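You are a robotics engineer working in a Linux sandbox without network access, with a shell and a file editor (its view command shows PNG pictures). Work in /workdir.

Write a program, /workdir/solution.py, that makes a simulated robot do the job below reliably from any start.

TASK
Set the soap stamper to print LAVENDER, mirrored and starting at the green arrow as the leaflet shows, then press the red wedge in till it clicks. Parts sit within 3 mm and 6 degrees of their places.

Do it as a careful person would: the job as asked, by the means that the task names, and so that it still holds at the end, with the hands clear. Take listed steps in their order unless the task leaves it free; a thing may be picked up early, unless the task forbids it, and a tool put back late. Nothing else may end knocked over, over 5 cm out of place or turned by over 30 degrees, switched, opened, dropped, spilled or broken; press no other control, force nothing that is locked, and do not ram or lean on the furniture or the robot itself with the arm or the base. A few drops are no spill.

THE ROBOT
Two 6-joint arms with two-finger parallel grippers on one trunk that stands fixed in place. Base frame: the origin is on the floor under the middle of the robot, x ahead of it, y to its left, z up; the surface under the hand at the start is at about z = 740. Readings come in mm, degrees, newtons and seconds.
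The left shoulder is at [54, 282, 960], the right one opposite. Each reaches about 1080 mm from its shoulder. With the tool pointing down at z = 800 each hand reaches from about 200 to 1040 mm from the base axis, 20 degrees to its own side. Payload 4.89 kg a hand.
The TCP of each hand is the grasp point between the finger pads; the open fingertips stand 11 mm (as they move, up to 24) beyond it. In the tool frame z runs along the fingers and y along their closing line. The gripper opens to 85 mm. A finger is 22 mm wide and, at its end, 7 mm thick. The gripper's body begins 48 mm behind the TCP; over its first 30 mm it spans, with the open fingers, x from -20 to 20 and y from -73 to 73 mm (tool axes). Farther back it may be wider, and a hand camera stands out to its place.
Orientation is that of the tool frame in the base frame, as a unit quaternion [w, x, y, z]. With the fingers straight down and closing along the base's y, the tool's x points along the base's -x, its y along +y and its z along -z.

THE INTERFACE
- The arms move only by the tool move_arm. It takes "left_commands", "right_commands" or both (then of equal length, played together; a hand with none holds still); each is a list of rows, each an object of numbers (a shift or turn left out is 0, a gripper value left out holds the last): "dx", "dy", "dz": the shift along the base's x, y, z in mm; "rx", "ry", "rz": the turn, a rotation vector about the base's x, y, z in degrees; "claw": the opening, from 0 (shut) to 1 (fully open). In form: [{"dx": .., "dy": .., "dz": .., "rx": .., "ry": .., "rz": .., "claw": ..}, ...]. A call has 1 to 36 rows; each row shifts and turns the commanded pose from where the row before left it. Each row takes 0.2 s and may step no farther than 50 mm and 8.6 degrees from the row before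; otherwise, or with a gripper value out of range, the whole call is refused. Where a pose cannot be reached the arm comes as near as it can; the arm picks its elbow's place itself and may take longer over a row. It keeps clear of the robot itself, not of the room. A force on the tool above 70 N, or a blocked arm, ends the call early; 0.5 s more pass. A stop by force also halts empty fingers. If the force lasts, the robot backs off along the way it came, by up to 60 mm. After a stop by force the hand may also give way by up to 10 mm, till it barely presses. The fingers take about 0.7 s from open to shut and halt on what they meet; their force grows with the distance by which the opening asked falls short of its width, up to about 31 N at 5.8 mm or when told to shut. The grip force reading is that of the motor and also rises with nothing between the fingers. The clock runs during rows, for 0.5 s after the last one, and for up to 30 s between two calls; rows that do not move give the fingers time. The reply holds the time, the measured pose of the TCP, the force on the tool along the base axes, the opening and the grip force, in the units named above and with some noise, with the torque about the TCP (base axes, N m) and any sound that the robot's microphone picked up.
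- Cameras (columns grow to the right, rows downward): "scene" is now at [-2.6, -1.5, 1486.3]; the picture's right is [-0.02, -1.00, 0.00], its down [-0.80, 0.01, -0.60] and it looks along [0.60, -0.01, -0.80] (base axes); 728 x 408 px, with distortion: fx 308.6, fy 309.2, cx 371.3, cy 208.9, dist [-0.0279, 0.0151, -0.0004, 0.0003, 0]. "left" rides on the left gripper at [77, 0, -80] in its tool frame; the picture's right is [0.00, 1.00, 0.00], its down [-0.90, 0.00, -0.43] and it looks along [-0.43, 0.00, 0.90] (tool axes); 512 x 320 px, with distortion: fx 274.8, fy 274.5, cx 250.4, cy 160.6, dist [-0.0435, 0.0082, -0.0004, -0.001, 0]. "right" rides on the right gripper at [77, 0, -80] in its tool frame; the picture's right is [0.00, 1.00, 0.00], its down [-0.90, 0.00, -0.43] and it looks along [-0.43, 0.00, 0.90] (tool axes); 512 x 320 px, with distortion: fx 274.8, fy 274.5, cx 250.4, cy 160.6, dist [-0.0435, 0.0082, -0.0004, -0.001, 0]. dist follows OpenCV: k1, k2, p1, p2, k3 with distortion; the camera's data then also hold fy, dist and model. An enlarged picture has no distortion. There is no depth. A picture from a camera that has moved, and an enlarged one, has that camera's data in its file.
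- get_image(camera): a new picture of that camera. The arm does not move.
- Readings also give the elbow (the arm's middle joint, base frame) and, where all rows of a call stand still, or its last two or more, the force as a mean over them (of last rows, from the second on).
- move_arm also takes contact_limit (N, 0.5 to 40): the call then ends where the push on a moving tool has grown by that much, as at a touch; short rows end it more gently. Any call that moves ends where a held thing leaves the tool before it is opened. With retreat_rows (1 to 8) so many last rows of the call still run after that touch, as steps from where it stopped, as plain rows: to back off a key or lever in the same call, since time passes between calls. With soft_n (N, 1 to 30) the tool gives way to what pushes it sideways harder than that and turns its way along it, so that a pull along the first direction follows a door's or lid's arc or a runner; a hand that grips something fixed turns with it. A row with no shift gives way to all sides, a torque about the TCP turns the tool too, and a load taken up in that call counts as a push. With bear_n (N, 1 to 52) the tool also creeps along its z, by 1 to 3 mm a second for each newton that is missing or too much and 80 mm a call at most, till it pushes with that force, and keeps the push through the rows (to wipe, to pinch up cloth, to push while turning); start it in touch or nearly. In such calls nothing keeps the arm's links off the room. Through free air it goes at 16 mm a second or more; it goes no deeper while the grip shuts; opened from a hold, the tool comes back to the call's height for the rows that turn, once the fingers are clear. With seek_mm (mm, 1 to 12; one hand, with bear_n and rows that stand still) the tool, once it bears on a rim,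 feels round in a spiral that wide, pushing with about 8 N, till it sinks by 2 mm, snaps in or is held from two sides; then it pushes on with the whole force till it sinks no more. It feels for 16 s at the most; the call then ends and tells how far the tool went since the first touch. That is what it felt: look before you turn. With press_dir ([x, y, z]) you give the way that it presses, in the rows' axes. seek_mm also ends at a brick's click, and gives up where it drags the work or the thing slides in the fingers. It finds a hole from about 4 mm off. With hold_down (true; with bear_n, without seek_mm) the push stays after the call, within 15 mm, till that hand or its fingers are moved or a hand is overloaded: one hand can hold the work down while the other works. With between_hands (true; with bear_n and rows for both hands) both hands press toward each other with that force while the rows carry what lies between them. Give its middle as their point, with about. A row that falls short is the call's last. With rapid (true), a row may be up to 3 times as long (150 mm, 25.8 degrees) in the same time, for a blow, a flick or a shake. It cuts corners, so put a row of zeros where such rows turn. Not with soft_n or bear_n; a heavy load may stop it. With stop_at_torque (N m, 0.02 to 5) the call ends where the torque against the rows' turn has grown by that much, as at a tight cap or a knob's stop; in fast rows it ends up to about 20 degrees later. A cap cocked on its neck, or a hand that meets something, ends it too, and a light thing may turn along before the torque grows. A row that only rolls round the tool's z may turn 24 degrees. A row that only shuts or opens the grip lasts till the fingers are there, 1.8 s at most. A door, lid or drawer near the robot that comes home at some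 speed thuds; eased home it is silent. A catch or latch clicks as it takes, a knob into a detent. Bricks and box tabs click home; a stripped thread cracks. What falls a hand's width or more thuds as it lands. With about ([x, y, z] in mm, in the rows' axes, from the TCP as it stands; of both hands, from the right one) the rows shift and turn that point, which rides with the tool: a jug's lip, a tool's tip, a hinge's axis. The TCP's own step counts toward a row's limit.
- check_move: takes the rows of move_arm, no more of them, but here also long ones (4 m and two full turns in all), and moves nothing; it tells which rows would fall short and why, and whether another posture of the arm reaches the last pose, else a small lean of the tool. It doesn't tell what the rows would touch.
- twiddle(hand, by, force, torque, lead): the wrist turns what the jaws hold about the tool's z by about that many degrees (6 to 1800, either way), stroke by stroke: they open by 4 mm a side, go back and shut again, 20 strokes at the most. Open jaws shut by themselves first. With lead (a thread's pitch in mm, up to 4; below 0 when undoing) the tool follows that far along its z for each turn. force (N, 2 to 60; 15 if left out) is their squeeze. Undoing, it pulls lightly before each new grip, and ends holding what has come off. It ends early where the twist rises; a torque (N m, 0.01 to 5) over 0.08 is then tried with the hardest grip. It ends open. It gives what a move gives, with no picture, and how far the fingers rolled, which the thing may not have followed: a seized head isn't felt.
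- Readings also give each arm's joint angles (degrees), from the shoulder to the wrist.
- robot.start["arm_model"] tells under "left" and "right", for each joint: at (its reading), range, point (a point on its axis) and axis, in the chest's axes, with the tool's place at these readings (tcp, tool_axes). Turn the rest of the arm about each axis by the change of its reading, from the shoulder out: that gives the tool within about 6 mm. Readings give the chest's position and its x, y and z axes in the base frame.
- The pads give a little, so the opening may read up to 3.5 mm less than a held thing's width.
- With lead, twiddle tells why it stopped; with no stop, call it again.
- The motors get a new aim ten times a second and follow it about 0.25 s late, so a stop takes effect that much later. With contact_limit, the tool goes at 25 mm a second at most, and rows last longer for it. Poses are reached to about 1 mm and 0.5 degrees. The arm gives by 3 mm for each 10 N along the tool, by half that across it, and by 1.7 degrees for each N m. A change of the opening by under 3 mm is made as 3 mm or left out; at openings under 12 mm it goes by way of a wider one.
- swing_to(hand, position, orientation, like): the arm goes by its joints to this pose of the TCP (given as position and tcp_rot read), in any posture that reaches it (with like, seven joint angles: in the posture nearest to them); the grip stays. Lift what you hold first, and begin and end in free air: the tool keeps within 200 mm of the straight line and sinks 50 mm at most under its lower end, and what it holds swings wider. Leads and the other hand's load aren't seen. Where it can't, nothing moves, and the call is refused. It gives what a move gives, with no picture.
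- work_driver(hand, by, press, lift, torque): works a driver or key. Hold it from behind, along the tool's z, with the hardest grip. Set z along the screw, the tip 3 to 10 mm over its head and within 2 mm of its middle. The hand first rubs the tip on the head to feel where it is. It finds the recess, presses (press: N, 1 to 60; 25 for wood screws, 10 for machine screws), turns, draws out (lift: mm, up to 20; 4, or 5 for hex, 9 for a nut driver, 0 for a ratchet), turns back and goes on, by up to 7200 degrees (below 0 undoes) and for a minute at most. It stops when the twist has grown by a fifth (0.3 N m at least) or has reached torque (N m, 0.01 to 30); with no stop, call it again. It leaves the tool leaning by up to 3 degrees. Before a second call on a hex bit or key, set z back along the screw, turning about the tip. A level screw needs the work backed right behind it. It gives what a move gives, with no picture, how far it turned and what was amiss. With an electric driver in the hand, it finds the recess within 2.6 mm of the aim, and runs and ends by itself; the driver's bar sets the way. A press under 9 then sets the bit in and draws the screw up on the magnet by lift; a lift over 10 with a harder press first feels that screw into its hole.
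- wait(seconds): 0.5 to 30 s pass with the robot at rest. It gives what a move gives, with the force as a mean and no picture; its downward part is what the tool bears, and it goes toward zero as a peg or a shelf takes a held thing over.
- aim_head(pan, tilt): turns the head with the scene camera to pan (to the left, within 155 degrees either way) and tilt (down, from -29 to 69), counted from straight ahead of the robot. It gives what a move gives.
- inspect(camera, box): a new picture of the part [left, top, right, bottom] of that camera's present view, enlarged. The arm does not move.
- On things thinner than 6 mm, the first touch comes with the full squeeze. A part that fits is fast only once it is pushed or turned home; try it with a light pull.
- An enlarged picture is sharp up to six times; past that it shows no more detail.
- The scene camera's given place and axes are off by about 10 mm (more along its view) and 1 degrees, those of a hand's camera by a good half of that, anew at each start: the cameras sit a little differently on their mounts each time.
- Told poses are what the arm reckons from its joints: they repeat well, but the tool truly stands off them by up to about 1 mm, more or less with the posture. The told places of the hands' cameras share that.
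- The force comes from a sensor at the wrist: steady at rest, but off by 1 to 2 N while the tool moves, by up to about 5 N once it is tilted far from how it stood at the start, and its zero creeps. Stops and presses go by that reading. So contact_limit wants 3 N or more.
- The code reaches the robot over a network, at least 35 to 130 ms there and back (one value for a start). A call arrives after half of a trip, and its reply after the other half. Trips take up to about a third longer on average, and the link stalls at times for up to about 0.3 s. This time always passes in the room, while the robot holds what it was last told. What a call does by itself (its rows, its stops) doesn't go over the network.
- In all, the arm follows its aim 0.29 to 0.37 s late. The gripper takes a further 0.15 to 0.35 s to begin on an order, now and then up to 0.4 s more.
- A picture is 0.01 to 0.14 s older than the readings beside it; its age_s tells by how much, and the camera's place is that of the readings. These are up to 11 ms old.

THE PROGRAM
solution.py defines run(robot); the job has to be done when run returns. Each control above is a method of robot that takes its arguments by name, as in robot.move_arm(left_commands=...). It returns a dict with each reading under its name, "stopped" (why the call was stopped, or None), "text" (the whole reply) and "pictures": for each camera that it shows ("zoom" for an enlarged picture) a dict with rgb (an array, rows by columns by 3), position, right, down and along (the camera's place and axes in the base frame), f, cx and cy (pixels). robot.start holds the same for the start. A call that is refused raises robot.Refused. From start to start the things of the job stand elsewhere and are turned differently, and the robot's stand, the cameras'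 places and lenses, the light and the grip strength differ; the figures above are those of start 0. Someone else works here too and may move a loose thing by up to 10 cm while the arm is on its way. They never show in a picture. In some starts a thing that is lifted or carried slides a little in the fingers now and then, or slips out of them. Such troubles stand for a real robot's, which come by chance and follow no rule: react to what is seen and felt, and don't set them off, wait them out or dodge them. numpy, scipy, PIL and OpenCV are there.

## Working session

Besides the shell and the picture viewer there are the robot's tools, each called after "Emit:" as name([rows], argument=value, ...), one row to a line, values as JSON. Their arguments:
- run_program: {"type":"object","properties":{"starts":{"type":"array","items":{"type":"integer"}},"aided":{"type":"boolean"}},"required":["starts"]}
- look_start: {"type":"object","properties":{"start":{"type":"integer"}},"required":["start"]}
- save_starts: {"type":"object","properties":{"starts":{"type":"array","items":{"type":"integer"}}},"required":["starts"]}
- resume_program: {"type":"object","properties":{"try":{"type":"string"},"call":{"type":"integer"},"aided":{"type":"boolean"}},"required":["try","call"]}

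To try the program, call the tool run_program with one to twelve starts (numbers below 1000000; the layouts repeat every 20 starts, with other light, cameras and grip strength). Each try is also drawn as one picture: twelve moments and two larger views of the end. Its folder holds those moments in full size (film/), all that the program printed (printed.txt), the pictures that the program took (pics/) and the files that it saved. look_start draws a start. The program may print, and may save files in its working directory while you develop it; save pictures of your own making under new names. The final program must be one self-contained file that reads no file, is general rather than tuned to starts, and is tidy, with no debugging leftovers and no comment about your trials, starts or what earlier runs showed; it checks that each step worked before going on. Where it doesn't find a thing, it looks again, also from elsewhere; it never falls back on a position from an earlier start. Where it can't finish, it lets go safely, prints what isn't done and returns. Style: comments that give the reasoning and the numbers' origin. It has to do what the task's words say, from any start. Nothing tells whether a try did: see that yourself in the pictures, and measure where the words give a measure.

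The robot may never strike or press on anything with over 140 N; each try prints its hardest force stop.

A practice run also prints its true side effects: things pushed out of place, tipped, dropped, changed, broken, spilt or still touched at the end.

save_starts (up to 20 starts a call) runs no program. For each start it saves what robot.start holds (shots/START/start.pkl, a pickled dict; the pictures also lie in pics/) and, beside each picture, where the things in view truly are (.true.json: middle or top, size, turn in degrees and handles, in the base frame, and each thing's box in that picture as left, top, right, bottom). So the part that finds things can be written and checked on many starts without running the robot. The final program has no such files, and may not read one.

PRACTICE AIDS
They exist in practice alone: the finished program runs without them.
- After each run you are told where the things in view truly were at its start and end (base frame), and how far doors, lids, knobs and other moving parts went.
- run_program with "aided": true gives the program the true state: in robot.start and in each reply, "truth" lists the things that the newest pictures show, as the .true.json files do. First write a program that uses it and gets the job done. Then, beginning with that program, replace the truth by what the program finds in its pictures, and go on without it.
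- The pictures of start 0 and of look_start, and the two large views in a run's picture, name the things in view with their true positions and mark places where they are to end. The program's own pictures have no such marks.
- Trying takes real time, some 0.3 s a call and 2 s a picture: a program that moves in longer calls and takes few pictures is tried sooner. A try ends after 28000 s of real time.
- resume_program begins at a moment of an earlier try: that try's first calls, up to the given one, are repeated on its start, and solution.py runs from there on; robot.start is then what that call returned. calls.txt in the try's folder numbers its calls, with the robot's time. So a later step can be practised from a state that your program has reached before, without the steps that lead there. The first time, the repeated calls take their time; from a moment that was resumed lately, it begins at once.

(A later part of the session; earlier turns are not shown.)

Emit:
run_program(starts=[0])

```text
start 0: the program ran to its end; ended at 123 s after 63 calls; force stops 0; side effects: type holder is still touched; type l1 is still touched; picture: runs/008_start0/film.png
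truly, at the start (base frame, mm): stamper block middle [525.0, -19.0, 763.0], turned 88.0 degrees; letter l block middle [539.0, 150.0, 761.0], turned -80.0 degrees; letter a block middle [576.0, 238.0, 761.0], turned -80.0 degrees; letter v block middle [546.0, -159.0, 761.0], turned -92.0 degrees; letter e block middle [525.0, 229.0, 761.0], turned -80.0 degrees; letter n block middle [598.0, -161.0, 761.0], turned -92.0 degrees; letter d block middle [583.0, 199.0, 761.0], turned -80.0 degrees; letter e block middle [590.0, 159.0, 761.0], turned -80.0 degrees; letter r block middle [595.0, -241.0, 761.0], turned -92.0 degrees; red wedge middle [543.0, -239.0, 759.0], turned -92.0 degrees; letter f block middle [532.0, 189.0, 761.0], turned -80.0 degrees; letter p block middle [597.0, -201.0, 761.0], turned -92.0 degrees; left type case middle [558.0, 194.0, 746.0], turned -80.0 degrees; letter y block middle [545.0, -199.0, 761.0], turned -92.0 degrees; right type case middle [571.0, -200.0, 746.0], turned -92.0 degrees; stamp leaflet middle [809.0, -19.0, 873.0], turned -103.0 degrees
truly, at the end (base frame, mm): stamper block middle [529.0, -19.0, 766.0], turned 87.0 degrees; letter l block middle [542.0, 39.0, 803.0], turned 118.0 degrees; letter a block middle [576.0, 238.0, 761.0], turned -80.0 degrees; letter v block middle [546.0, -159.0, 761.0], turned -92.0 degrees; letter e block middle [525.0, 229.0, 761.0], turned -80.0 degrees; letter n block middle [598.0, -161.0, 761.0], turned -92.0 degrees; letter d block middle [583.0, 199.0, 761.0], turned -80.0 degrees; letter e block middle [590.0, 159.0, 761.0], turned -80.0 degrees; letter r block middle [595.0, -241.0, 761.0], turned -92.0 degrees; red wedge middle [543.0, -239.0, 759.0], turned -92.0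 degrees; letter f block middle [532.0, 189.0, 761.0], turned -80.0 degrees; left type case middle [558.0, 194.0, 746.0], turned -80.0 degrees; letter y block middle [545.0, -199.0, 761.0], turned -92.0 degrees; right type case middle [571.0, -200.0, 746.0], turned -92.0 degrees; letter p block middle [597.0, -201.0, 761.0], turned -92.0 degrees; stamp leaflet middle [809.0, -19.0, 873.0], turned -103.0 degrees
89.2, 185.6, 844.9] F[0.0, 1.1, 0.8] w85.2 g0.0  
      [82.1] l 2 [-0.5, -0.7, -5.9, -0.1]  -> [588.4, 184.5, 839.1] F[0.2, 1.0, 1.0] w85.2 g0.0  
left camera: 30 sightings fit to 0.10 px [0.45 0.51 3.06] [-0.22  0.35  0.64] 775.1178980814789
left case holds: A E E F D L
      [87.0] l 2 [0.0, 0.0, 7.0, 0.0]  -> [588.3, 184.6, 846.5] F[0.3, 0.5, 0.4] w85.2 g0.1  
      [90.0] l 11 [-15.6, -210.3, 157.6, -18.9]  -> [572.5, -26.0, 1004.3] F[0.1, 1.2, -0.7] w85.2 g0.1  
      [92.1] l 6 [-17.7, -14.3, -110.2, -2.0]  -> [554.9, -40.5, 893.2] F[0.6, 0.3, 0.4] w85.2 g0.0  
stamper at [524.3 -18.4 777.2] turned by 87.3
L flipped True
      [97.0] l 20 [-17.8, 198.5, -47.1, 130.6]  -> [537.7, 157.5, 846.3] F[0.3, -0.7, -0.1] w34.1 g0.1  
      [98.6] l 4 [-0.6, 0.5, -42.2, 0.3]  -> [536.8, 157.6, 804.4] F[0.4, 0.6, -0.3] w34.1 g0.0  
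      [99.8] l 2 [0.7, -0.4, -0.3, -0.2]  -> [536.7, 157.4, 804.2] F[0.2, 0.7, 0.2] w34.1 g0.1  
      [100.8] l 1 [0.8, 0.1, 0.0, 0.0]  -> [538.0, 157.5, 804.1] F[-0.1, 0.4, 0.2] w34.1 g0.1  
      [101.7] l 1 [-0.5, -0.1, 0.0, 0.0]  -> [537.9, 157.5, 804.1] F[0.1, 0.5, 0.0] w34.1 g0.1  
      [102.6] l 1 [-0.4, -0.1, 0.0, 0.0]  -> [536.9, 157.5, 804.2] F[0.6, 0.4, 0.0] w34.1 g0.0  
      [103.6] l 1 [0.6, 0.1, 0.0, 0.0]  -> [538.1, 157.5, 804.5] F[0.4, 0.6, 0.0] w34.1 g0.1  
      [105.9] l 7 [0.0, 0.0, -18.8, 0.0] {'contact_limit': 6} -> [537.9, 157.5, 785.5] F[0.9, 0.4, 0.3] w34.1 g0.1  
   at grip [-0.17 -0.38  0.22]
      [107.3] l 1 [0, 0, 0, 0]  -> [537.9, 157.5, 785.6] F[0.8, 0.4, 0.8] w19.9 g31.1  
      [108.7] l 3 [0.0, 0.0, 9.0, 0.0]  -> [538.0, 157.4, 793.9] F[-0.1, 0.9, -1.3] w19.9 g30.8  
      [110.2] l 4 [0.0, 0.0, 52.2, -0.0]  -> [537.6, 157.7, 846.4] F[0.3, -0.3, -1.1] w19.9 g31.3  
      [116.5] l 28 [-11.3, -124.8, 0.0, -191.9]  -> [527.9, 32.7, 846.8] F[0.0, 0.3, -0.7] w19.9 g31.1  
   held change [1.07 4.95 2.93] [ 9.94  8.32 -1.61] foot in tool [ 7.63 -4.6  33.97]
   stamper moved [0.74 0.74 0.  ] -0.11
      [118.3] l 4 [-3.1, -4.9, -4.4, 1.4]  -> [524.6, 27.9, 842.6] F[0.7, -1.3, -0.8] w19.9 g30.8  
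      [120.4] l 7 [0.0, 0.0, -19.4, 0.0] {'contact_limit': 5} -> [524.7, 27.9, 822.7] F[-0.3, -1.3, -0.8] w19.9 g31.1  
   held change [ 2.01 16.99 26.61] [ 28.76  22.54 -11.49] foot in tool [ 14.11 -16.69   5.46]
   stamper moved [-0.48  0.26 -0.72] -0.06
      [123.0] l 8 [16.0, -3.1, -24.8, 11.9]  -> [534.5, 20.4, 810.6] F[-18.5, -7.1, 29.9] w19.9 g31.3  
Not done: the left arm fell short of [541.  25. 798.]
```

```bash
cd /workdir && cat dev/p1_model.py dev/p2_vision.py
```

```text
"""Set the soap stamper to print LAVENDER and lock the line with the red wedge.

The head camera finds the stamper and the two type cases. Each hand then calibrates its
own camera on the letters of its case and reads them. Block by block, a hand grips the
block, measures how it sits in the fingers, lowers it into the channel, slides it up to
its neighbour and checks the line from above. The wedge goes last and is pressed home.

Lengths are in mm, angles in degrees, forces in N. A pose is a 4 x 4 matrix in the base frame.
"""
import cv2
import numpy as np
from numpy.linalg import inv, norm
from scipy.optimize import least_squares
from scipy.spatial.transform import Rotation

# ------------------------------------------------------------------ the parts

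WORD = "LAVENDER"
WEDGE = "wedge"
TABLE_Z = 740.0             # from the robot's data; each hand refines it when it calibrates

# Sizes of the parts, measured in close-ups from calibrated hand cameras.
# A block's frame lies in the middle of its foot: x along the line, y toward the letter's head.
BLOCK = np.array([15.0, 20.0, 24.4])
WEDGE_SIZE = np.array([14.0, 20.0, 23.0])
GLYPH_Z = 26.4              # the letter stands 2 mm proud of the block's dark face
POCKET_Z = 8.0              # floor of a type case's pocket, over the table
# The stamper's frame lies in the middle of the channel's floor, turned like the blocks in it.
# As on the leaflet, the line starts at +x, and the arrow lies on the side of the letters' feet.
FLOOR_Z = 36.0              # floor of the channel, over the table
RIM_Z = 10.0
RIM = (75.7, 17.35)         # half sizes of the brass frame
CHANNEL = (67.7, 10.4)      # half sizes of the room inside it
MARK_Z = -5.0               # top of the wooden base, which bears both marks
ARROW = [(43.8, -25.0), (65.8, -30.5), (65.8, -19.5)]
RED_MARK = (7.0, 4.5, -60.4, -25.0)     # half sizes and middle

# Centre lines of the mirrored letters' round-ended strokes. F, P and Y aren't in the word,
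# but have to be known so that they aren't taken for E, R and V.
GX, GY, STROKE_RADIUS = 4.6, 6.9, 1.2
STROKES = {
    "A": [[(-GX, -GY), (0, GY), (GX, -GY)], [(-3.2, -2.76), (3.2, -2.76)]],
    "D": [[(GX, GY), (-0.45, GY), (-GX, 3.1), (-GX, -3.1), (-0.45, -GY), (GX, -GY), (GX, GY)]],
    "E": [[(-GX, GY), (GX, GY), (GX, -GY), (-GX, -GY)], [(GX, 0), (-2.76, 0)]],
    "F": [[(-GX, GY), (GX, GY), (GX, -GY)], [(GX, 0), (-2.76, 0)]],
    "L": [[(GX, GY), (GX, -GY), (-GX, -GY)]],
    "N": [[(GX, -GY), (GX, GY), (-GX, -GY), (-GX, GY)]],
    "P": [[(GX, -GY), (GX, GY), (-1.85, GY), (-GX, 3.1), (-1.85, -0.7), (GX, -0.7)]],
    "R": [[(GX, -GY), (GX, GY), (-1.85, GY), (-GX, 3.2), (-1.85, -0.5), (GX, -0.5)],
          [(0, -0.5), (-GX, -GY)]],
    "V": [[(-GX, GY), (0, -GY), (GX, GY)]],
    "Y": [[(-GX, GY), (0, -0.28), (GX, GY)], [(0, -0.28), (0, -GY)]],
}

# Weights of red, green and blue under which a surface stands out from what lies round it.
CREAM, BRASS, RED, GREEN, LIGHT = (0, 1, 0), (0.5, 0.5, -1), (1, -1, 0), (-1, 0.7, 0), (1, 1, 1)


def size_of(kind):
    return WEDGE_SIZE if kind == WEDGE else BLOCK


def top_of(kind):
    return WEDGE_SIZE[2] if kind == WEDGE else GLYPH_Z


def slot_x(index):
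    """Middle of a letter in a line that is packed tight against the arrow's end."""
    return CHANNEL[0] - BLOCK[0] * (index + 0.5)


class Trouble(Exception):
    """A step didn't work out; the text says what was seen or felt."""


# ------------------------------------------------------------------ geometry

def twist(v):
    """The pose for a shift v[:3] and a rotation vector v[3:]."""
    pose = np.eye(4)
    pose[:3, :3] = Rotation.from_rotvec(np.array(v[3:6], float), degrees=True).as_matrix()
    pose[:3, 3] = v[:3]
    return pose


def frame(x=0.0, y=0.0, z=0.0, yaw=0.0):
    return twist([x, y, z, 0, 0, yaw])


def pitch(angle):
    return twist([0, 0, 0, 0, angle, 0])


def turn_of(pose):
    return Rotation.from_matrix(pose[:3, :3]).as_rotvec(degrees=True)


def yaw_of(pose):
    return np.degrees(np.arctan2(pose[1, 0] - pose[0, 1], pose[0, 0] + pose[1, 1]))


def wrap(angle):
    return (angle + 180) % 360 - 180


def apply(pose, points):
    return np.asarray(points, float) @ pose[:3, :3].T + pose[:3, 3]


def at_height(pose, z):
    pose = pose.copy()
    pose[2, 3] = z
    return pose


def grid(half_x, half_y, step, z=0.0):
    x, y = np.meshgrid(*(step * np.arange(-round(h / step), round(h / step) + 1) for h in (half_x, half_y)))
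    return np.dstack([x, y, np.full(x.shape, float(z))])


def corners(half_x, half_y, x=0.0, y=0.0):
    """A rectangle, anticlockwise."""
    return [(x + i * half_x, y + j * half_y) for i, j in ((-1, -1), (1, -1), (1, 1), (-1, 1))]


class Box:
    """A solid that can hide things from a camera."""

    def __init__(self, pose, low, high):
        self.pose, self.low, self.high = pose, np.array(low, float), np.array(high, float)

    @staticmethod
    def around(pose, half_x, half_y, bottom, top):
        return Box(pose, (-half_x, -half_y, bottom), (half_x, half_y, top))

    def corners(self):
        return apply(self.pose, [(x, y, z) for x in (self.low[0], self.high[0])
                                 for y in (self.low[1], self.high[1]) for z in (self.low[2], self.high[2])])

    def hides(self, eye, points):
        eye = apply(inv(self.pose), eye)
        way = apply(inv(self.pose), points) - eye + 1e-9
        a, b = (self.low - eye) / way, (self.high - eye) / way
        enters, leaves = np.minimum(a, b).max(-1), np.maximum(a, b).min(-1)
        return (enters < leaves) & (enters < 1) & (leaves > 0)


def box_of(kind, pose, margin=0.0):
    x, y, _ = size_of(kind)
    return Box.around(pose, x / 2 + margin, y / 2 + margin, -margin, top_of(kind) + margin)


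# ------------------------------------------------------------------ seeing

class Picture:
    """A picture with its camera. fix leads from the camera's told pose to its true one."""

    def __init__(self, data, fix=np.eye(4), blinds=()):
        self.rgb = cv2.GaussianBlur(np.asarray(data["rgb"], np.float32), (0, 0), 0.7)
        self.told = np.eye(4)
        self.told[:3] = np.c_[data["right"], data["down"], data["along"], data["position"]]
        self.pose = self.told @ fix
        self.focal = np.array([data["f"], data.get("fy", data["f"])])
        self.centre = np.array([data["cx"], data["cy"]])
        self.k1, self.k2 = data.get("dist", (0, 0))[:2]
        self.blinds = list(blinds)

    @property
    def eye(self):
        return self.pose[:3, 3]

    def project(self, points, pose=None):
        pose = self.pose if pose is None else pose
        p = (np.asarray(points, float) - pose[:3, 3]) @ pose[:3, :3]
        u = p[..., :2] / np.maximum(p[..., 2:], 1.0)
        r2 = np.minimum((u ** 2).sum(-1, keepdims=True), 2.5)
        return u * (1 + self.k1 * r2 + self.k2 * r2 ** 2) * self.focal + self.centre

    def colours(self, points):
        """The colours at an array of rows by columns of points; NaN outside the picture."""
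        return cv2.remap(self.rgb, self.project(points).astype(np.float32), None, cv2.INTER_LINEAR,
                         borderValue=(np.nan,) * 3)

    def shows(self, points, blinds=()):
        """Which of the points lie in the picture with nothing known in front of them."""
        u = self.project(points)
        seen = (u > 1).all(-1) & (u < np.array(self.rgb.shape[1::-1]) - 2).all(-1)
        for box in [*self.blinds, *blinds]:
            seen &= ~box.hides(self.eye, points)
        return seen


class Edges:
    """Points on an outline, with their outward normals and the tint that is stronger inside."""

    def __init__(self, points, normals, tint):
        self.points, self.normals, self.tint = np.array(points, float), np.array(normals, float), tint

    @staticmethod
    def of_lines(lines, z, tint, step=1.0, trim=1.0):
        points, normals = [], []
        for a, b in np.array(lines, float):
            length = norm(b - a)
            along = (b - a) / length
            for s in np.linspace(trim, length - trim, max(2, int(length / step))):
                points.append([*(a + s * along), z])
                normals.append([along[1], -along[0], 0])
        return Edges(points, normals, tint)

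    @staticmethod
    def of_polygon(polygon, z, tint):
        return Edges.of_lines(list(zip(polygon, polygon[1:] + polygon[:1])), z, tint)

    def part(self, keep):
        return Edges(self.points[keep], self.normals[keep], self.tint)

    def moved(self, pose):
        return Edges(apply(pose, self.points), self.normals @ pose[:3, :3].T, self.tint)

    def shown(self, picture, pose, blinds=()):
        return self.part(picture.shows(apply(pose, self.points), blinds))


def stroke_distance(letter, points):
    best = np.full(points.shape[:-1], np.inf)
    for line in STROKES[letter]:
        for a, b in zip(np.array(line[:-1]), np.array(line[1:])):
            t = np.clip((points[..., :2] - a) @ (b - a) / ((b - a) @ (b - a)), 0, 1)
            best = np.minimum(best, norm(points[..., :2] - a - t[..., None] * (b - a), axis=-1))
    return best


def glyph_edges(letter):
    """The outline of a letter: the flanks and round ends of its strokes, where these lie free."""
    lines = [pair for line in STROKES[letter] for a, b in zip(line, line[1:]) for pair in ((a, b), (b, a))]
    flanks = Edges.of_lines(lines, GLYPH_Z, CREAM, step=0.6, trim=0.0)
    ends = np.array([(*p, GLYPH_Z) for p in sorted({p for line in STROKES[letter] for p in line})])
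    angle = np.radians(np.arange(0, 360, 30))
    normals = np.r_[flanks.normals, np.tile(np.c_[np.cos(angle), np.sin(angle), 0 * angle], (len(ends), 1))]
    points = np.r_[flanks.points, np.repeat(ends, len(angle), 0)] + STROKE_RADIUS * normals
    free = stroke_distance(letter, points + 0.7 * normals) > STROKE_RADIUS + 0.68
    return Edges(points, normals, CREAM).part(free)


GLYPH_EDGES = {letter: glyph_edges(letter) for letter in STROKES}
GLYPH_IMAGES = {letter: np.clip(STROKE_RADIUS + 0.5 - stroke_distance(letter, grid(7, 9, 0.5)), 0, 1)
                .astype(np.float32) for letter in STROKES}
WEDGE_EDGES = Edges.of_polygon(corners(*WEDGE_SIZE[:2] / 2), WEDGE_SIZE[2], RED)
RIM_EDGES = Edges.of_polygon(corners(*RIM), RIM_Z, BRASS)
MARK_EDGES = [Edges.of_polygon(ARROW, MARK_Z, GREEN), Edges.of_polygon(corners(*RED_MARK), MARK_Z, RED)]


def find_edges(picture, edges, pose, reach):
    """How far along its normal each point's edge truly lies, and whether there is a clear one."""
    offsets = np.linspace(-reach - 0.3, reach + 0.3, 41)
    across = apply(pose, edges.points[:, None] + offsets[:, None] * edges.normals[:, None])
    value = picture.colours(across) @ np.array(edges.tint, np.float32)
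    k = max(1, round(0.2 / (offsets[1] - offsets[0])))
    drop = np.nan_to_num(value[:, :-2 * k] - value[:, 2 * k:])
    offsets = offsets[k:-k]
    best = (drop * (1 - 0.4 * np.minimum((offsets / reach) ** 2, 2))).argmax(1)     # of two alike, the nearer
    peak = drop[np.arange(len(drop)), best]
    weight = np.maximum(drop - 0.6 * peak[:, None], 0) * (abs(offsets - offsets[best, None]) < 0.6) + 1e-9
    clear = peak > max(4.0, 0.25 * np.percentile(peak, 70))     # 4 grey levels are more than the grain
    return (weight * offsets).sum(1) / weight.sum(1), clear


def fit_edges(picture, groups, pose, slack, reaches):
    """Move a model till its edges lie on the picture's.

    slack is how far the pose may be off, as a twist in its own frame; 0 fixes a coordinate.
    Gives the pose and the share of the points that lie within 0.4 mm of an edge.
    """
    groups = [edges for edges in groups if len(edges.points)]
    free = np.flatnonzero(slack)
    v = np.zeros(6)
    for reach in reaches:
        now = pose @ twist(v)
        points, found, normals = [np.zeros((0, 3))], [np.zeros((0, 3))], [np.zeros((0, 3))]
        for edges in groups:
            shift, clear = find_edges(picture, edges, now, reach)
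            points.append(edges.points[clear])
            normals.append(edges.normals[clear])
            found.append(points[-1] + shift[clear, None] * normals[-1])
        points, found, normals = map(np.concatenate, (points, found, normals))
        if len(points) < 12:
            return pose, 0.0
        # gauge turns a miss in the picture into mm along the edge's normal.
        pixels = picture.project(apply(now, found))
        along = picture.project(apply(now, found + np.cross(normals, [0, 0, 1]))) - pixels
        gauge = np.c_[-along[:, 1], along[:, 0]]
        gauge /= (gauge * (picture.project(apply(now, found + normals)) - pixels)).sum(1)[:, None]

        def misses(x):
            v[free] = x
            off = ((picture.project(apply(pose @ twist(v), points)) - pixels) * gauge).sum(1)
            return np.r_[off, 0.1 * x / np.array(slack)[free]]

        result = least_squares(misses, v[free], loss="cauchy", f_scale=0.2 * reach, max_nfev=20)
        v[free] = result.x
    return pose @ twist(v), (abs(result.fun[:len(points)]) < 0.4).sum() / sum(len(e.points) for e in groups)


STANDING = (3, 3, 0, 0, 0, 5)       # slack of a thing that stands on a known level
LOOSE = (3, 1, 3, 1, 5, 1)          # slack of a block in the fingers: it can slide and tip between the pads


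def fit_block(picture, kind, pose, slack):
    """The exact pose of a letter or the wedge from one that is a few mm off, or None."""
    if kind == WEDGE:
        # Where a red side faces the camera, the top's edge is only a step in brightness.
        outward = WEDGE_EDGES.normals @ apply(inv(pose), picture.eye) - abs(WEDGE_EDGES.normals) @ WEDGE_SIZE / 2
        crease = WEDGE_EDGES.part(outward > 3)
        groups = [WEDGE_EDGES.part(outward <= 3), Edges(crease.points, crease.normals, LIGHT)]
        pose, _ = fit_edges(picture, groups, pose, STANDING, (5, 3))
    else:
        groups = [GLYPH_EDGES[kind]]
        pose, _ = fit_edges(picture, groups, pose, STANDING, (2,))
    pose, support = fit_edges(picture, groups, pose, slack, (1.5, 0.8, 0.6))
    return pose if support > 0.7 else None


def read_letter(picture, poses, spread):
    """Match all letters within spread mm of each pose. Gives the best: score, letter and pose."""
    best = (0.0, None, None)
    patch = grid(7 + spread, 9 + spread, 0.5, GLYPH_Z)
    for pose in poses:
        green = np.nan_to_num(picture.colours(apply(pose, patch))[..., 1])
        for letter, image in GLYPH_IMAGES.items():
            _, score, _, (i, j) = cv2.minMaxLoc(cv2.matchTemplate(green, image, cv2.TM_CCOEFF_NORMED))
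            if score > best[0]:
                best = (score, letter, pose @ frame(i / 2 - spread, j / 2 - spread))
    return best


GOOD_MATCH = 0.75           # a letter matches itself with over 0.85, anything else stays under 0.7


def peaks(image, least, radius):
    """Row and column of the local maxima over least, the highest first."""
    image = np.nan_to_num(image).copy()
    while image.max() > least:
        row, column = np.unravel_index(image.argmax(), image.shape)
        yield row, column
        cv2.circle(image, (int(column), int(row)), radius, 0, -1)


def disc(radius):
    return cv2.getStructuringElement(cv2.MORPH_ELLIPSE, (2 * radius + 1, 2 * radius + 1))


def redness(colours):
    return np.nan_to_num((colours[..., 0] - colours[..., 1]) / (colours[..., 0] + 30))


def find_letters(picture, middle, half, foot_z):
    """All upright letters round middle whose feet stand at foot_z, as (letter, pose)."""
    plane = apply(frame(*middle[:2], foot_z), grid(half, half, 0.5, GLYPH_Z))
    green = np.nan_to_num(picture.colours(plane)[..., 1])
    ground = cv2.morphologyEx(green, cv2.MORPH_OPEN, disc(4))       # wipes out the 2.4 mm strokes
    strokes = ((green > 1.4 * ground + 15) & (ground > 0)).astype(np.float32)
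    found = []
    for _, (row, column) in zip(range(24), peaks(cv2.GaussianBlur(strokes, (0, 0), 8), 0.15, 24)):
        poses = [frame(*plane[row, column, :2], foot_z, yaw) for yaw in range(0, 360, 6)]
        score, letter, pose = read_letter(picture, poses, 6)
        pose = fit_block(picture, letter, pose, STANDING) if score > GOOD_MATCH else None
        if pose is not None and all(norm(pose[:2, 3] - other[:2, 3]) > 8 for _, other in found):
            found.append((letter, pose))
    return found


def find_wedges(picture, middle, half, foot_z):
    """The upright wedge, seen from above, as a list of (WEDGE, pose)."""
    plane = apply(frame(*middle[:2], foot_z), grid(half, half, 0.5, WEDGE_SIZE[2]))
    red = (redness(picture.colours(plane)) > 0.36).astype(np.uint8)     # the case's wood stays under 0.3
    found = []
    for outline in cv2.findContours(cv2.morphologyEx(red, cv2.MORPH_OPEN, disc(3)),
                                    cv2.RETR_EXTERNAL, cv2.CHAIN_APPROX_SIMPLE)[0]:
        if 200 < cv2.contourArea(outline) / 4 < 800:                    # the top alone has 280 mm2
            (column, row), _, angle = cv2.minAreaRect(outline)
            poses = [fit_block(picture, WEDGE, frame(*plane[round(row), round(column), :2], foot_z, yaw), STANDING)
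                     for yaw in (angle, angle + 90)]
            found += [(WEDGE, pose) for pose in poses if pose is not None][:1]
    return found


def on_paper(colours):
    """The share of white among these colours: the leaflet's drawings have white all round them."""
    high, low = np.nan_to_num(colours).max(-1), np.nan_to_num(colours).min(-1)
    return np.mean((high - low < 0.14 * high) & (high > 0.6 * np.percentile(high, 90)))


def ring_round(pose, radius):
    angle = np.radians(np.arange(0, 360, 5))
    return apply(pose, radius * np.c_[np.cos(angle), np.sin(angle), 0 * angle])[None]


def find_cases(picture, middle, half):
    """Middles of the type cases, 130 x 110 mm of dark brown on the light table."""
    plane = apply(frame(*middle[:2], TABLE_Z + 15), grid(half, half, 4))
    colours = np.nan_to_num(picture.colours(plane))
    r, g, b = colours.transpose(2, 0, 1)
    table = cv2.morphologyEx(g, cv2.MORPH_CLOSE, np.ones((45, 45), np.uint8))
    brown = (g < 0.6 * table) & (r > 1.15 * g) & (g > b) & (r - g > 0.6 * (g - b))
    share = cv2.GaussianBlur(cv2.blur(brown.astype(np.float32), (25, 25)), (0, 0), 3)
    places = [plane[at] for at in peaks(share, 0.35, 30)]
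    return [p for p in places if on_paper(picture.colours(ring_round(frame(*p), 100))) < 0.45]


def find_frames(picture, middle, half, floor_z):
    """Rough poses of what looks like the stamper's brass frame, the likeliest first, either way round."""
    step = 2.0
    plane = apply(frame(*middle[:2], floor_z), grid(half, half, step, RIM_Z))
    colours = picture.colours(plane)
    yellow = (colours[..., 1] - colours[..., 2]) / (colours[..., 1] + 60)
    yellow = np.nan_to_num(yellow, nan=np.nanmedian(yellow)).astype(np.float32)
    yaws = np.arange(0, 180, 3)
    scores = []
    for yaw in yaws:
        p = abs(apply(frame(yaw=-yaw), grid(92, 92, step))[..., :2])
        outside = (p - RIM).max(-1)
        rails, band = (outside < 0) & (outside > -7), (outside > 1) & (outside < 12)
        scores.append(cv2.filter2D(yellow, -1, (rails / rails.sum() - band / band.sum()).astype(np.float32)))
    scores = np.array(scores)
    poses = [frame(*plane[row, column, :2], floor_z, yaws[scores[:, row, column].argmax()])
             for _, (row, column) in zip(range(6), peaks(scores.max(0), 0.06, 40))]
    return [p for p in poses if on_paper(picture.colours(ring_round(p, 110))) < 0.45]


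def fit_stamper(picture, pose, line=(), slack=(3, 3, 0.5, 0, 0, 3)):
    """The stamper's exact pose from one that is up to 3 mm off, or None.

    line holds the blocks in it, as (kind, pose in the stamper's frame).
    """
    blocks = [box_of(kind, pose @ place, 0.5) for kind, place in line]
    brass = Box.around(pose, RIM[0] + 0.5, RIM[1] + 0.5, MARK_Z, RIM_Z)
    rim = RIM_EDGES.shown(picture, pose, blocks)
    groups = [rim] + [edges.shown(picture, pose, [brass, *blocks]) for edges in MARK_EDGES]
    groups += [GLYPH_EDGES[kind].moved(place).shown(picture, pose) for kind, place in line if kind != WEDGE]
    pose, _ = fit_edges(picture, groups, pose, np.multiply(slack, (1, 1, 0, 0, 0, 1)), (3.5, 2))
    pose, support = fit_edges(picture, groups, pose, slack, (1.2, 0.7))
    if len(rim.points) < 50 or support < 0.6:
        return None
    shift, clear = find_edges(picture, rim, pose, 1.0)
    return pose if np.mean(clear & (abs(shift) < 0.5)) > 0.6 else None


def shows_marks(picture, pose):
    """Whether the green arrow and the red mark are where this pose of the stamper has them."""
    arrow = picture.colours(apply(pose @ frame(59, -25), grid(4, 1.5, 1, MARK_Z)))
    mark = picture.colours(apply(pose @ frame(*RED_MARK[2:]), grid(5, 2.5, 1, MARK_Z)))
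    return np.mean(arrow[..., 1] > arrow[..., 0] + 8) > 0.4 and np.mean(redness(mark) > 0.3) > 0.4
```

```bash
cd /workdir && cat dev/p3_arm.py dev/p4_job.py dev/dbg.py dev/build.sh
```

```text
# ------------------------------------------------------------------ an arm

TIP = 24.0                  # the fingertips stand this far beyond the TCP when nearly shut
FULL_OPENING = 85.0
CAMERA_SLANT = 25.5         # with the tool leaning by this, its camera looks straight down
DOWN = pitch(180)           # the tool points down and closes along y


def tool(position, yaw, lean=0.0):
    return frame(*position, yaw) @ DOWN @ pitch(lean)


class Arm:
    """One arm with its gripper and its camera."""

    def __init__(self, robot, side):
        self.robot, self.side = robot, side
        self.outward = 1 if side == "left" else -1
        self.reply = robot.start
        self.heard = ""
        self.camera = robot.start["pictures"][side]
        self.mount = inv(self.pose) @ Picture(self.camera).told
        self.fix = np.eye(4)
        self.table = TABLE_Z
        self.calibrated = False
        # The arm moves in an upright plane through its first axis, and the tool hangs beside that plane.
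        model = robot.start["arm_model"][side]
        self.first_axis = np.array(model["point"][0][:2]) + robot.start["chest position"][:2]
        self.tool_offset = np.subtract(model["point"][6], model["point"][0]) @ model["axis"][1]
        self.roll_range = min(np.abs(model["range"][6]))

    @property
    def pose(self):
        w, x, y, z = self.reply[self.side + "_tcp_rot"]
        pose = frame(*self.reply[self.side + "_position"])
        pose[:3, :3] = Rotation.from_quat([x, y, z, w]).as_matrix()
        return pose

    @property
    def position(self):
        return self.pose[:3, 3]

    @property
    def width(self):
        return self.reply[self.side + "_width"]

    @property
    def force(self):
        return np.array(self.reply[self.side + "_force"])

    def easy_yaw(self, position):
        """The tool's yaw at this place with the wrist's last joint in the middle of its range."""
        x, y = position[:2] - self.first_axis
        return np.degrees(np.arctan2(y, x) - np.arcsin(self.tool_offset / np.hypot(x, y)))

    def split(self, pose):
        """A tool pose as position, yaw and lean vector. The yaw runs as the wrist's joint does."""
        upright = pose @ DOWN
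        easy = self.easy_yaw(pose[:3, 3])
        yaw = easy + wrap(yaw_of(upright) - easy)
        return np.r_[pose[:3, 3], turn_of(frame(yaw=-yaw) @ upright)[:2], yaw]

    def roll_left(self, pose):
        """By how much the wrist's last joint stays short of its stop at this pose."""
        return self.roll_range - abs(self.split(pose)[5] - self.easy_yaw(pose[:3, 3]))

    def play(self, rows, **options):
        """Run rows. Gives why they were stopped, or None."""
        for first in range(0, len(rows), 36):
            self.reply = self.robot.move_arm(**{self.side + "_commands": rows[first:first + 36]}, **options)
            self.heard += self.reply["text"]
            debug(self, rows[first:first + 36], options)
            if self.reply["stopped"]:
                return self.reply["stopped"]
        return None

    def go(self, goal, step=30.0, opening=None):
        """Go straight to a pose through free air, easing in and out."""
        start, end = self.split(self.pose), self.split(goal)
        count = int(max(norm(end[:3] - start[:3]) / step, norm(end[3:] - start[3:]) / 7.5)) + 1
        shares = np.cumsum([0, 0.5] + [1] * (count - 1) + [0.5] if count > 1 else [0, 1]) / count
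        poses = [frame(*v[:3], v[5]) @ twist([0, 0, 0, v[3], v[4], 0])
                 for v in start + shares[:, None] * (end - start)]
        rows = [row(b[:3, 3] - a[:3, 3], turn_of(b @ inv(a))) for a, b in zip(poses, poses[1:])]
        if opening is not None:
            rows[0]["claw"] = opening / FULL_OPENING
        stopped = self.play(rows + [row()])        # a row at rest, so that the next picture is of this pose
        if stopped:
            raise Trouble(f"the {self.side} arm was stopped: {stopped}")
        if norm(self.position - goal[:3, 3]) > 4 or norm(turn_of(self.pose @ inv(goal))) > 2:
            raise Trouble(f"the {self.side} arm fell short of {goal[:3, 3].round()}")

    def settle(self, goal, across):
        """Take out the error along one direction. The joints move in steps that are worth up to 1 mm."""
        self.go(goal, step=10)
        for _ in range(4):
            error = (goal[:3, 3] - self.position) @ across
            if abs(error) < 0.25:
                break
            self.play([row(error * across)])

    def feel(self, shift, step, limit):
        """Shift until the push grows by limit. Gives whether it did."""
        count = int(np.ceil(norm(shift) / step))
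        return bool(self.play([row(np.array(shift) / count)] * count, contact_limit=limit))

    def shift(self, shift, step=10.0):
        count = int(np.ceil(norm(shift) / step))
        return self.play([row(np.array(shift) / count)] * count)

    def set_opening(self, opening):
        self.play([{"claw": opening / FULL_OPENING}])

    def rise_to(self, z):
        if self.position[2] < z - 1:
            self.go(at_height(self.pose, z))

    def travel(self, goal, safe_z, opening=None):
        """Go to a pose with the TCP no lower than safe_z on the way."""
        self.rise_to(safe_z)
        self.go(at_height(goal, max(goal[2, 3], safe_z)), opening=opening)
        if goal[2, 3] < safe_z:
            self.go(goal)

    def view_pose(self, point, yaw, lean, distance):
        """The tool pose from which the camera looks at point from that distance."""
        turned = tool((0, 0, 0), yaw, lean)
        return tool(point - apply(turned @ self.mount @ self.fix, (0, 0, distance)), yaw, lean)

    def look(self, points=None):
        """A picture from the hand's camera, enlarged to these points as far as it stays sharp."""
        size = np.array(self.camera["rgb"].shape[1::-1])
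        low, high = np.zeros(2), size
        if points is not None:
            pixels = Picture(self.camera).project(points, self.pose @ self.mount @ self.fix).clip(0, size)
            half = size / 2 * np.clip((np.ptp(pixels, axis=0) / size).max(), 1 / 5, 1)
            middle = ((pixels.min(0) + pixels.max(0)) / 2).clip(half, size - half)
            low, high = middle - half, middle + half
        reply = self.robot.inspect(camera=self.side, box=[int(round(v)) for v in (*low, *high)])
        # The fingers with their links, and the palm, each with a small margin.
        gap = self.width / 2
        blinds = [Box(self.pose, (-14, gap - 2, -60), (14, gap + 14, TIP + 2)),
                  Box(self.pose, (-14, -gap - 14, -60), (14, -gap + 2, TIP + 2)),
                  Box(self.pose, (-22, gap, -60), (22, 75, -8)), Box(self.pose, (-22, -75, -60), (22, -gap, -8))]
        return Picture(reply["pictures"]["zoom"], self.fix, blinds)


def row(shift=(0, 0, 0), turn=(0, 0, 0)):
    return dict(zip(("dx", "dy", "dz", "rx", "ry", "rz"), map(float, (*shift, *turn))))


def solve_camera(views, places):
    """The error of a camera's mount, from letters that were seen from several poses.

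    views holds (picture, letter's index, pixel), places the letters' rough places.
    Gives the fix, the letters' true height and the remaining miss in pixels.
    """
    def misses(v):
        points = np.c_[v[7:].reshape(-1, 2), np.full(len(places), v[6])]
        off = [picture.project(points[i], picture.told @ twist(v[:6])) - pixel for picture, i, pixel in views]
        # The mount is told to about 6 mm and 0.6 degrees; a letter is found to about 0.2 pixels.
        return np.r_[np.ravel(off), 0.2 * v[:3] / 6, 0.2 * v[3:6] / 0.6]

    result = least_squares(misses, np.r_[np.zeros(6), places[0][2], np.ravel(places[:, :2])], loss="soft_l1")
    return twist(result.x[:6]), result.x[6], np.sqrt(np.mean(result.fun[:-6] ** 2))


# ------------------------------------------------------------------ the job

# The fingers are 22 mm wide and a block only 15, so they take it off centre, toward the open
# end of the line: their edge then stays 3 mm short of the neighbour.
GRIP_SHIFT = 6.5
GRIP_Z = 13.0               # fingertips over the block's foot: 3 mm over the rim when it is seated
GRIP_OPENING = 34.0         # 7 mm of air beside the block, and more to the next row of the case
ENTRY_GAP = 2.2             # a letter goes down this far from its neighbour, then slides up to it
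CLEAR_Z = FLOOR_Z + GLYPH_Z + 6     # over the table: clears the letters in the stamper
TRIES = 5


def grip_pose(block, flipped):
    """The tool's pose on a block. The camera is on the open side of the line unless flipped."""
    return block @ tool((-GRIP_SHIFT, 0, GRIP_Z + TIP), 180 * flipped)


class Job:
    def __init__(self, robot):
        self.robot = robot
        self.arms = [Arm(robot, "left"), Arm(robot, "right")]
        self.stamper = None     # its pose as last seen
        self.line = []          # (kind, pose in the stamper's frame) of what is set so far
        self.stock = []         # (kind, pose, arm) of the blocks that are still to be had
        self.homes = {}         # where each arm waits

    # ---- getting about

    def safe_z(self, arm):
        """The TCP's height at which a block in the fingers clears everything on the table."""
        return arm.table + CLEAR_Z + GRIP_Z + TIP

    def park(self, arm):
        home = self.homes[arm]
        if norm(arm.position - home[:3, 3]) > 10:
            arm.travel(home, self.safe_z(arm) + 20, opening=FULL_OPENING)

    def take_turn(self, arm):
        for other in self.arms:
            if other is not arm:
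                self.park(other)

    def view(self, arm, point, yaw, lean, distance, half):
        """Look at the square of that half size round point, with the fingers open."""
        arm.travel(arm.view_pose(np.array(point), yaw, lean, distance), self.safe_z(arm), opening=FULL_OPENING)
        return arm.look(apply(frame(*point), grid(half, half, half)).reshape(-1, 3))

    def view_from_above(self, arm, point, distance, half):
        return self.view(arm, point, arm.easy_yaw(point), CAMERA_SLANT, distance, half)

    # ---- finding things

    def survey(self):
        """Rough places of the stamper and of the cases, left one first, from the head's camera."""
        picture = Picture(self.robot.start["pictures"]["scene"])
        frames = find_frames(picture, (600, 0), 400, TABLE_Z + FLOOR_Z)
        cases = find_cases(picture, (600, 0), 520)
        stamper = frames[0]
        cases = sorted(cases, key=lambda place: norm(place[:2] - stamper[:2, 3]))[:2]
        return stamper, sorted(cases, key=lambda place: -place[1])

    def read_case(self, arm, middle):
        """Calibrate the arm's camera on the letters of a case, and add its blocks to the stock."""
        middle = np.r_[middle[:2], arm.table + POCKET_Z + GLYPH_Z]
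        letters = find_letters(self.view_from_above(arm, middle, 260, 90), middle, 110, arm.table + POCKET_Z)
        if len(letters) < 3:
            raise Trouble("no letters to be seen at the case")
        places = np.array([apply(pose, (0, 0, GLYPH_Z)) for _, pose in letters])
        middle = (places.min(0) + places.max(0)) / 2
        # Turns show the camera's offset from the tool's axis, leans its height, distances its angles.
        views = []
        for turn, lean, distance in ((70, 0, 160), (140, 15, 240), (-70, 20, 160), (-140, 0, 220), (0, 25, 170)):
            picture = self.view(arm, middle, arm.easy_yaw(middle) + turn, lean, distance, 55)
            for letter, pose in find_letters(picture, middle, 75, arm.table + POCKET_Z):
                seen = apply(pose, (0, 0, GLYPH_Z))
                i = norm(places - seen, axis=1).argmin()
                if letters[i][0] == letter:
                    views.append((picture, i, picture.project(seen)))
        fix, height, miss = solve_camera(views, places)
        print(f"{arm.side} camera: {len(views)} sightings fit to {miss:.2f} px", fix[:3, 3].round(2), turn_of(fix).round(2), height)
        if len(views) < 14 or miss > 0.7:
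            raise Trouble("the views of the case don't agree")
        arm.fix, arm.table, arm.calibrated = fix, height - GLYPH_Z - POCKET_Z, True
        picture.pose = picture.told @ fix
        blocks = (find_letters(picture, middle, 75, arm.table + POCKET_Z)
                  + find_wedges(picture, middle, 75, arm.table + POCKET_Z))
        # N and the wedge look the same when turned by half; they stand like the others in their case.
        usual = next(yaw_of(pose) for kind, pose in blocks if kind not in ("N", WEDGE))
        for kind, pose in blocks:
            if kind in ("N", WEDGE) and abs(wrap(yaw_of(pose) - usual)) > 90:
                pose = pose @ frame(yaw=180)
            self.stock.append((kind, pose, arm))
        print(f"{arm.side} case holds:", *(kind for kind, _ in blocks))

    def find_stamper(self, arm, guess):
        """Find the stamper within about 150 mm of guess."""
        floor_z = arm.table + FLOOR_Z
        middle = np.r_[guess[:2], floor_z]
        for pose in find_frames(self.view_from_above(arm, middle, 330, 200), middle, 220, floor_z)[:3]:
            picture = self.view_from_above(arm, pose[:3, 3], 220, 105)
            for rough in find_frames(picture, pose[:3, 3], 100, floor_z)[:1]:
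                for way in (rough, rough @ frame(yaw=180)):
                    fitted = fit_stamper(picture, way, self.line) if shows_marks(picture, way) else None
                    if fitted is not None:
                        self.stamper = fitted
                        print("stamper at", fitted[:3, 3].round(1), "turned by", yaw_of(fitted).round(1))
                        return
        raise Trouble("the stamper isn't to be seen")

    def see_stamper(self, arm, blinds=()):
        """Measure the stamper from where the hand is now. Gives the picture."""
        picture = arm.look(Box.around(self.stamper, RIM[0] + 5, 32, MARK_Z, GLYPH_Z).corners())
        picture.blinds += blinds
        pose = fit_stamper(picture, self.stamper, self.line)
        if pose is None:
            raise Trouble("the stamper isn't where it was")
        print("   stamper moved", (inv(self.stamper) @ pose)[:3, 3].round(2), wrap(yaw_of(pose) - yaw_of(self.stamper)).round(2))
        self.stamper = pose
        return picture

    def see_standing(self, arm, kind, pose):
        """The exact pose of a block that should stand near pose."""
        picture = arm.look(box_of(kind, pose, 12).corners())
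        if kind != WEDGE:
            score, letter, pose = read_letter(picture, [pose @ frame(yaw=a) for a in (-6, 0, 6)], 6)
            if score < GOOD_MATCH or letter != kind:
                raise Trouble(f"{kind} isn't where it was")
        pose = fit_block(picture, kind, pose, STANDING)
        if pose is None:
            raise Trouble(f"{kind} isn't where it was")
        return pose

    def see_held(self, arm, kind, held):
        """The pose of the block in the tool's frame, from the one that it had before."""
        pose = arm.pose @ held
        picture = arm.look(box_of(kind, pose, 5).corners())
        if kind != WEDGE:
            top = frame(z=GLYPH_Z)
            poses = [pose @ top @ frame(z=dz) @ pitch(a) @ inv(top) for dz in (0, -6) for a in (-14, -7, 0, 7, 14)]
            score, letter, pose = read_letter(picture, poses, 7)
            if score < GOOD_MATCH or letter != kind:
                raise Trouble(f"{kind} isn't to be seen in the fingers")
        pose = fit_block(picture, kind, pose, LOOSE)
        if pose is None:
            raise Trouble(f"{kind} isn't to be seen in the fingers")
        new = inv(arm.pose) @ pose
        print("   held change", (inv(held) @ new)[:3, 3].round(2), turn_of(inv(held) @ new).round(2), "foot in tool", new[:3, 3].round(2))
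        return new

    # ---- setting one block

    def place_of(self, index):
        """Where the block of that index enters the channel, in the stamper's frame."""
        edge = self.line[-1][1][0, 3] - BLOCK[0] / 2 if self.line else CHANNEL[0]
        if index == len(WORD):
            return frame((edge - CHANNEL[0]) / 2)
        return frame(edge - ENTRY_GAP - BLOCK[0] / 2)

    def pick(self, arm, kind, pose, flipped):
        """Grip a standing block and lift it. Gives its pose in the tool's frame."""
        over = frame(z=top_of(kind) - GRIP_Z + 5)       # fingertips 5 mm over the block's top
        arm.travel(over @ grip_pose(pose, flipped), self.safe_z(arm), opening=GRIP_OPENING)
        pose = self.see_standing(arm, kind, pose)
        grip = grip_pose(pose, flipped)
        arm.settle(over @ grip, grip[:3, 1])
        if arm.feel((0, 0, grip[2, 3] - arm.position[2]), 3, 6):
            raise Trouble(f"the fingers met something on their way down to {kind}")
        pose = self.see_standing(arm, kind, pose)
        print("   at grip", (inv(grip_pose(pose, flipped)) @ arm.pose)[:3, 3].round(2))
        arm.set_opening(0)
        held = inv(arm.pose) @ pose
        if not BLOCK[1] - 4.5 < arm.width < BLOCK[1] + 1.5:
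            raise Trouble(f"the fingers shut to {arm.width} mm on {kind}")
        arm.shift((0, 0, 9), 3)
        arm.rise_to(self.safe_z(arm))
        return held

    def insert(self, arm, kind, held, flipped):
        """Bring the held block to the stamper and seat it in the channel."""
        index = len(self.line)
        place = self.place_of(index)
        # The block hides what lies beyond it. A camera on the open side goes past the place to see the neighbour.
        lookout = frame(0 if flipped else 25, 0, CLEAR_Z - FLOOR_Z)
        arm.go(self.stamper @ place @ lookout @ inv(held), step=25)
        held = self.see_held(arm, kind, held)
        self.see_stamper(arm, [box_of(kind, arm.pose @ held, 2)])
        arm.go(self.stamper @ place @ frame(z=CLEAR_Z - FLOOR_Z) @ inv(held))
        if arm.feel((0, 0, RIM_Z + 3 - CLEAR_Z + FLOOR_Z), 3, 5):
            raise Trouble(f"{kind} met something over the channel")
        held = self.see_held(arm, kind, held)
        self.see_stamper(arm, [box_of(kind, arm.pose @ held, 2)])
        arm.settle(self.stamper @ place @ frame(z=RIM_Z + 3) @ inv(held), self.stamper[:3, 1])
        print("   over", (inv(self.stamper) @ arm.pose @ held)[:3, 3].round(2), place[0, 3])
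        touched = arm.feel((0, 0, -RIM_Z - 6), 1, 6)
        foot = (inv(self.stamper) @ arm.pose @ held)[:3, 3]
        print("   seated", touched, foot.round(2))
        if kind != WEDGE:
            if not touched or foot[2] > 1.5:
                raise Trouble(f"{kind} didn't reach the channel's floor")
            arm.shift((0, 0, 0.7))
            arm.feel((slot_x(index) + 0.8 - foot[0]) * self.stamper[:3, 0], 0.5, 6)
            print("   slid", (inv(self.stamper) @ arm.pose @ held)[:3, 3].round(2))
        place = inv(self.stamper) @ arm.pose @ held
        arm.set_opening(GRIP_OPENING - 4)
        arm.shift((0, 0, 20))
        return frame(place[0, 3])

    def check_line(self, arm, expected):
        """Look at the whole stamper and measure every block that should be in it."""
        yaw = yaw_of(self.stamper)
        yaw += 180 * round(wrap(arm.split(arm.pose)[5] - yaw) / 180)
        arm.travel(arm.view_pose(apply(self.stamper, (0, 0, RIM_Z)), yaw, 0, 200), self.safe_z(arm), opening=FULL_OPENING)
        known, self.line = self.line, [(kind, place) for kind, place in expected]
        picture = self.see_stamper(arm)
        line = []
        for kind, place in expected:
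            pose = fit_block(picture, kind, self.stamper @ place, STANDING)
            if pose is None:
                self.line = known
                raise Trouble(f"{kind} isn't in its place")
            line.append((kind, inv(self.stamper) @ pose))
        print("   line", [(k, (p[0, 3] - slot_x(i)).round(2), p[1, 3].round(2), yaw_of(p).round(1)) for i, (k, p) in enumerate(line)])
        self.line = line

    def set_block(self, kind):
        item = next(item for item in self.stock if item[0] == kind)
        _, pose, arm = item
        self.take_turn(arm)
        goal = self.stamper @ self.place_of(len(self.line))
        flipped = max((False, True), key=lambda f: min(arm.roll_left(grip_pose(p, f)) for p in (pose, goal)))
        print(kind, "flipped", flipped)
        held = self.pick(arm, kind, pose, flipped)
        self.stock = [other for other in self.stock if other is not item]
        place = self.insert(arm, kind, held, flipped)
        self.check_line(arm, self.line + [(kind, place)])
        return arm, flipped

    def press_wedge(self, arm, flipped):
        pose = self.stamper @ self.line[-1][1]
        goal = pose @ tool((-GRIP_SHIFT, 0, WEDGE_SIZE[2] + TIP + 12), 180 * flipped)
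        arm.travel(goal, self.safe_z(arm), opening=0)
        arm.set_opening(0)
        arm.feel((0, 0, -14), 1, 5)
        for _ in range(12):
            arm.play([row((0, 0, -1)), row(), row()])
            if arm.force[2] > 40:
                break
        print(arm.reply["text"])
        arm.shift((0, 0, 30))

    def run(self):
        stamper, cases = self.survey()
        for arm, case in zip(self.arms, cases):
            self.homes[arm] = tool((case[0] - 50, case[1] + 150 * arm.outward, TABLE_Z + 220), 0)
        for arm, case in zip(self.arms[::-1], cases[::-1]):
            self.take_turn(arm)
            self.read_case(arm, case)
        self.find_stamper(arm, stamper[:3, 3])
        for kind in (*WORD, WEDGE):
            arm, flipped = self.set_block(kind)
        self.press_wedge(arm, flipped)
        self.check_line(arm, self.line)
        self.park(arm)


def run(robot):
    try:
        Job(robot).run()
    except Trouble as trouble:
        print("Not done:", trouble)


def debug(arm, rows, options):
    r = arm.reply; s = arm.side
    tot = [round(sum(x.get(k, 0) for x in rows), 1) for k in ("dx", "dy", "dz", "rz")]
    known = ("left_", "right_", "chest", "head", "time", "left joints", "right joints", "stopped in")
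    extra = [l for l in r["text"].split("\n") if not l.startswith(known)]
    print(f"      [{r['time']}] {s[0]} {len(rows)} {tot} {options or ''} -> {r[s+'_position']} F{r[s+'_force']} w{r[s+'_width']} g{r[s+'_grip_force']} {(r['stopped'] or '')[:110]} {extra or ''}")
cd /workdir; cat dev/p1_model.py dev/p2_vision.py dev/p3_arm.py dev/p4_job.py dev/dbg.py > solution.py; python3 -c "import solution"
```

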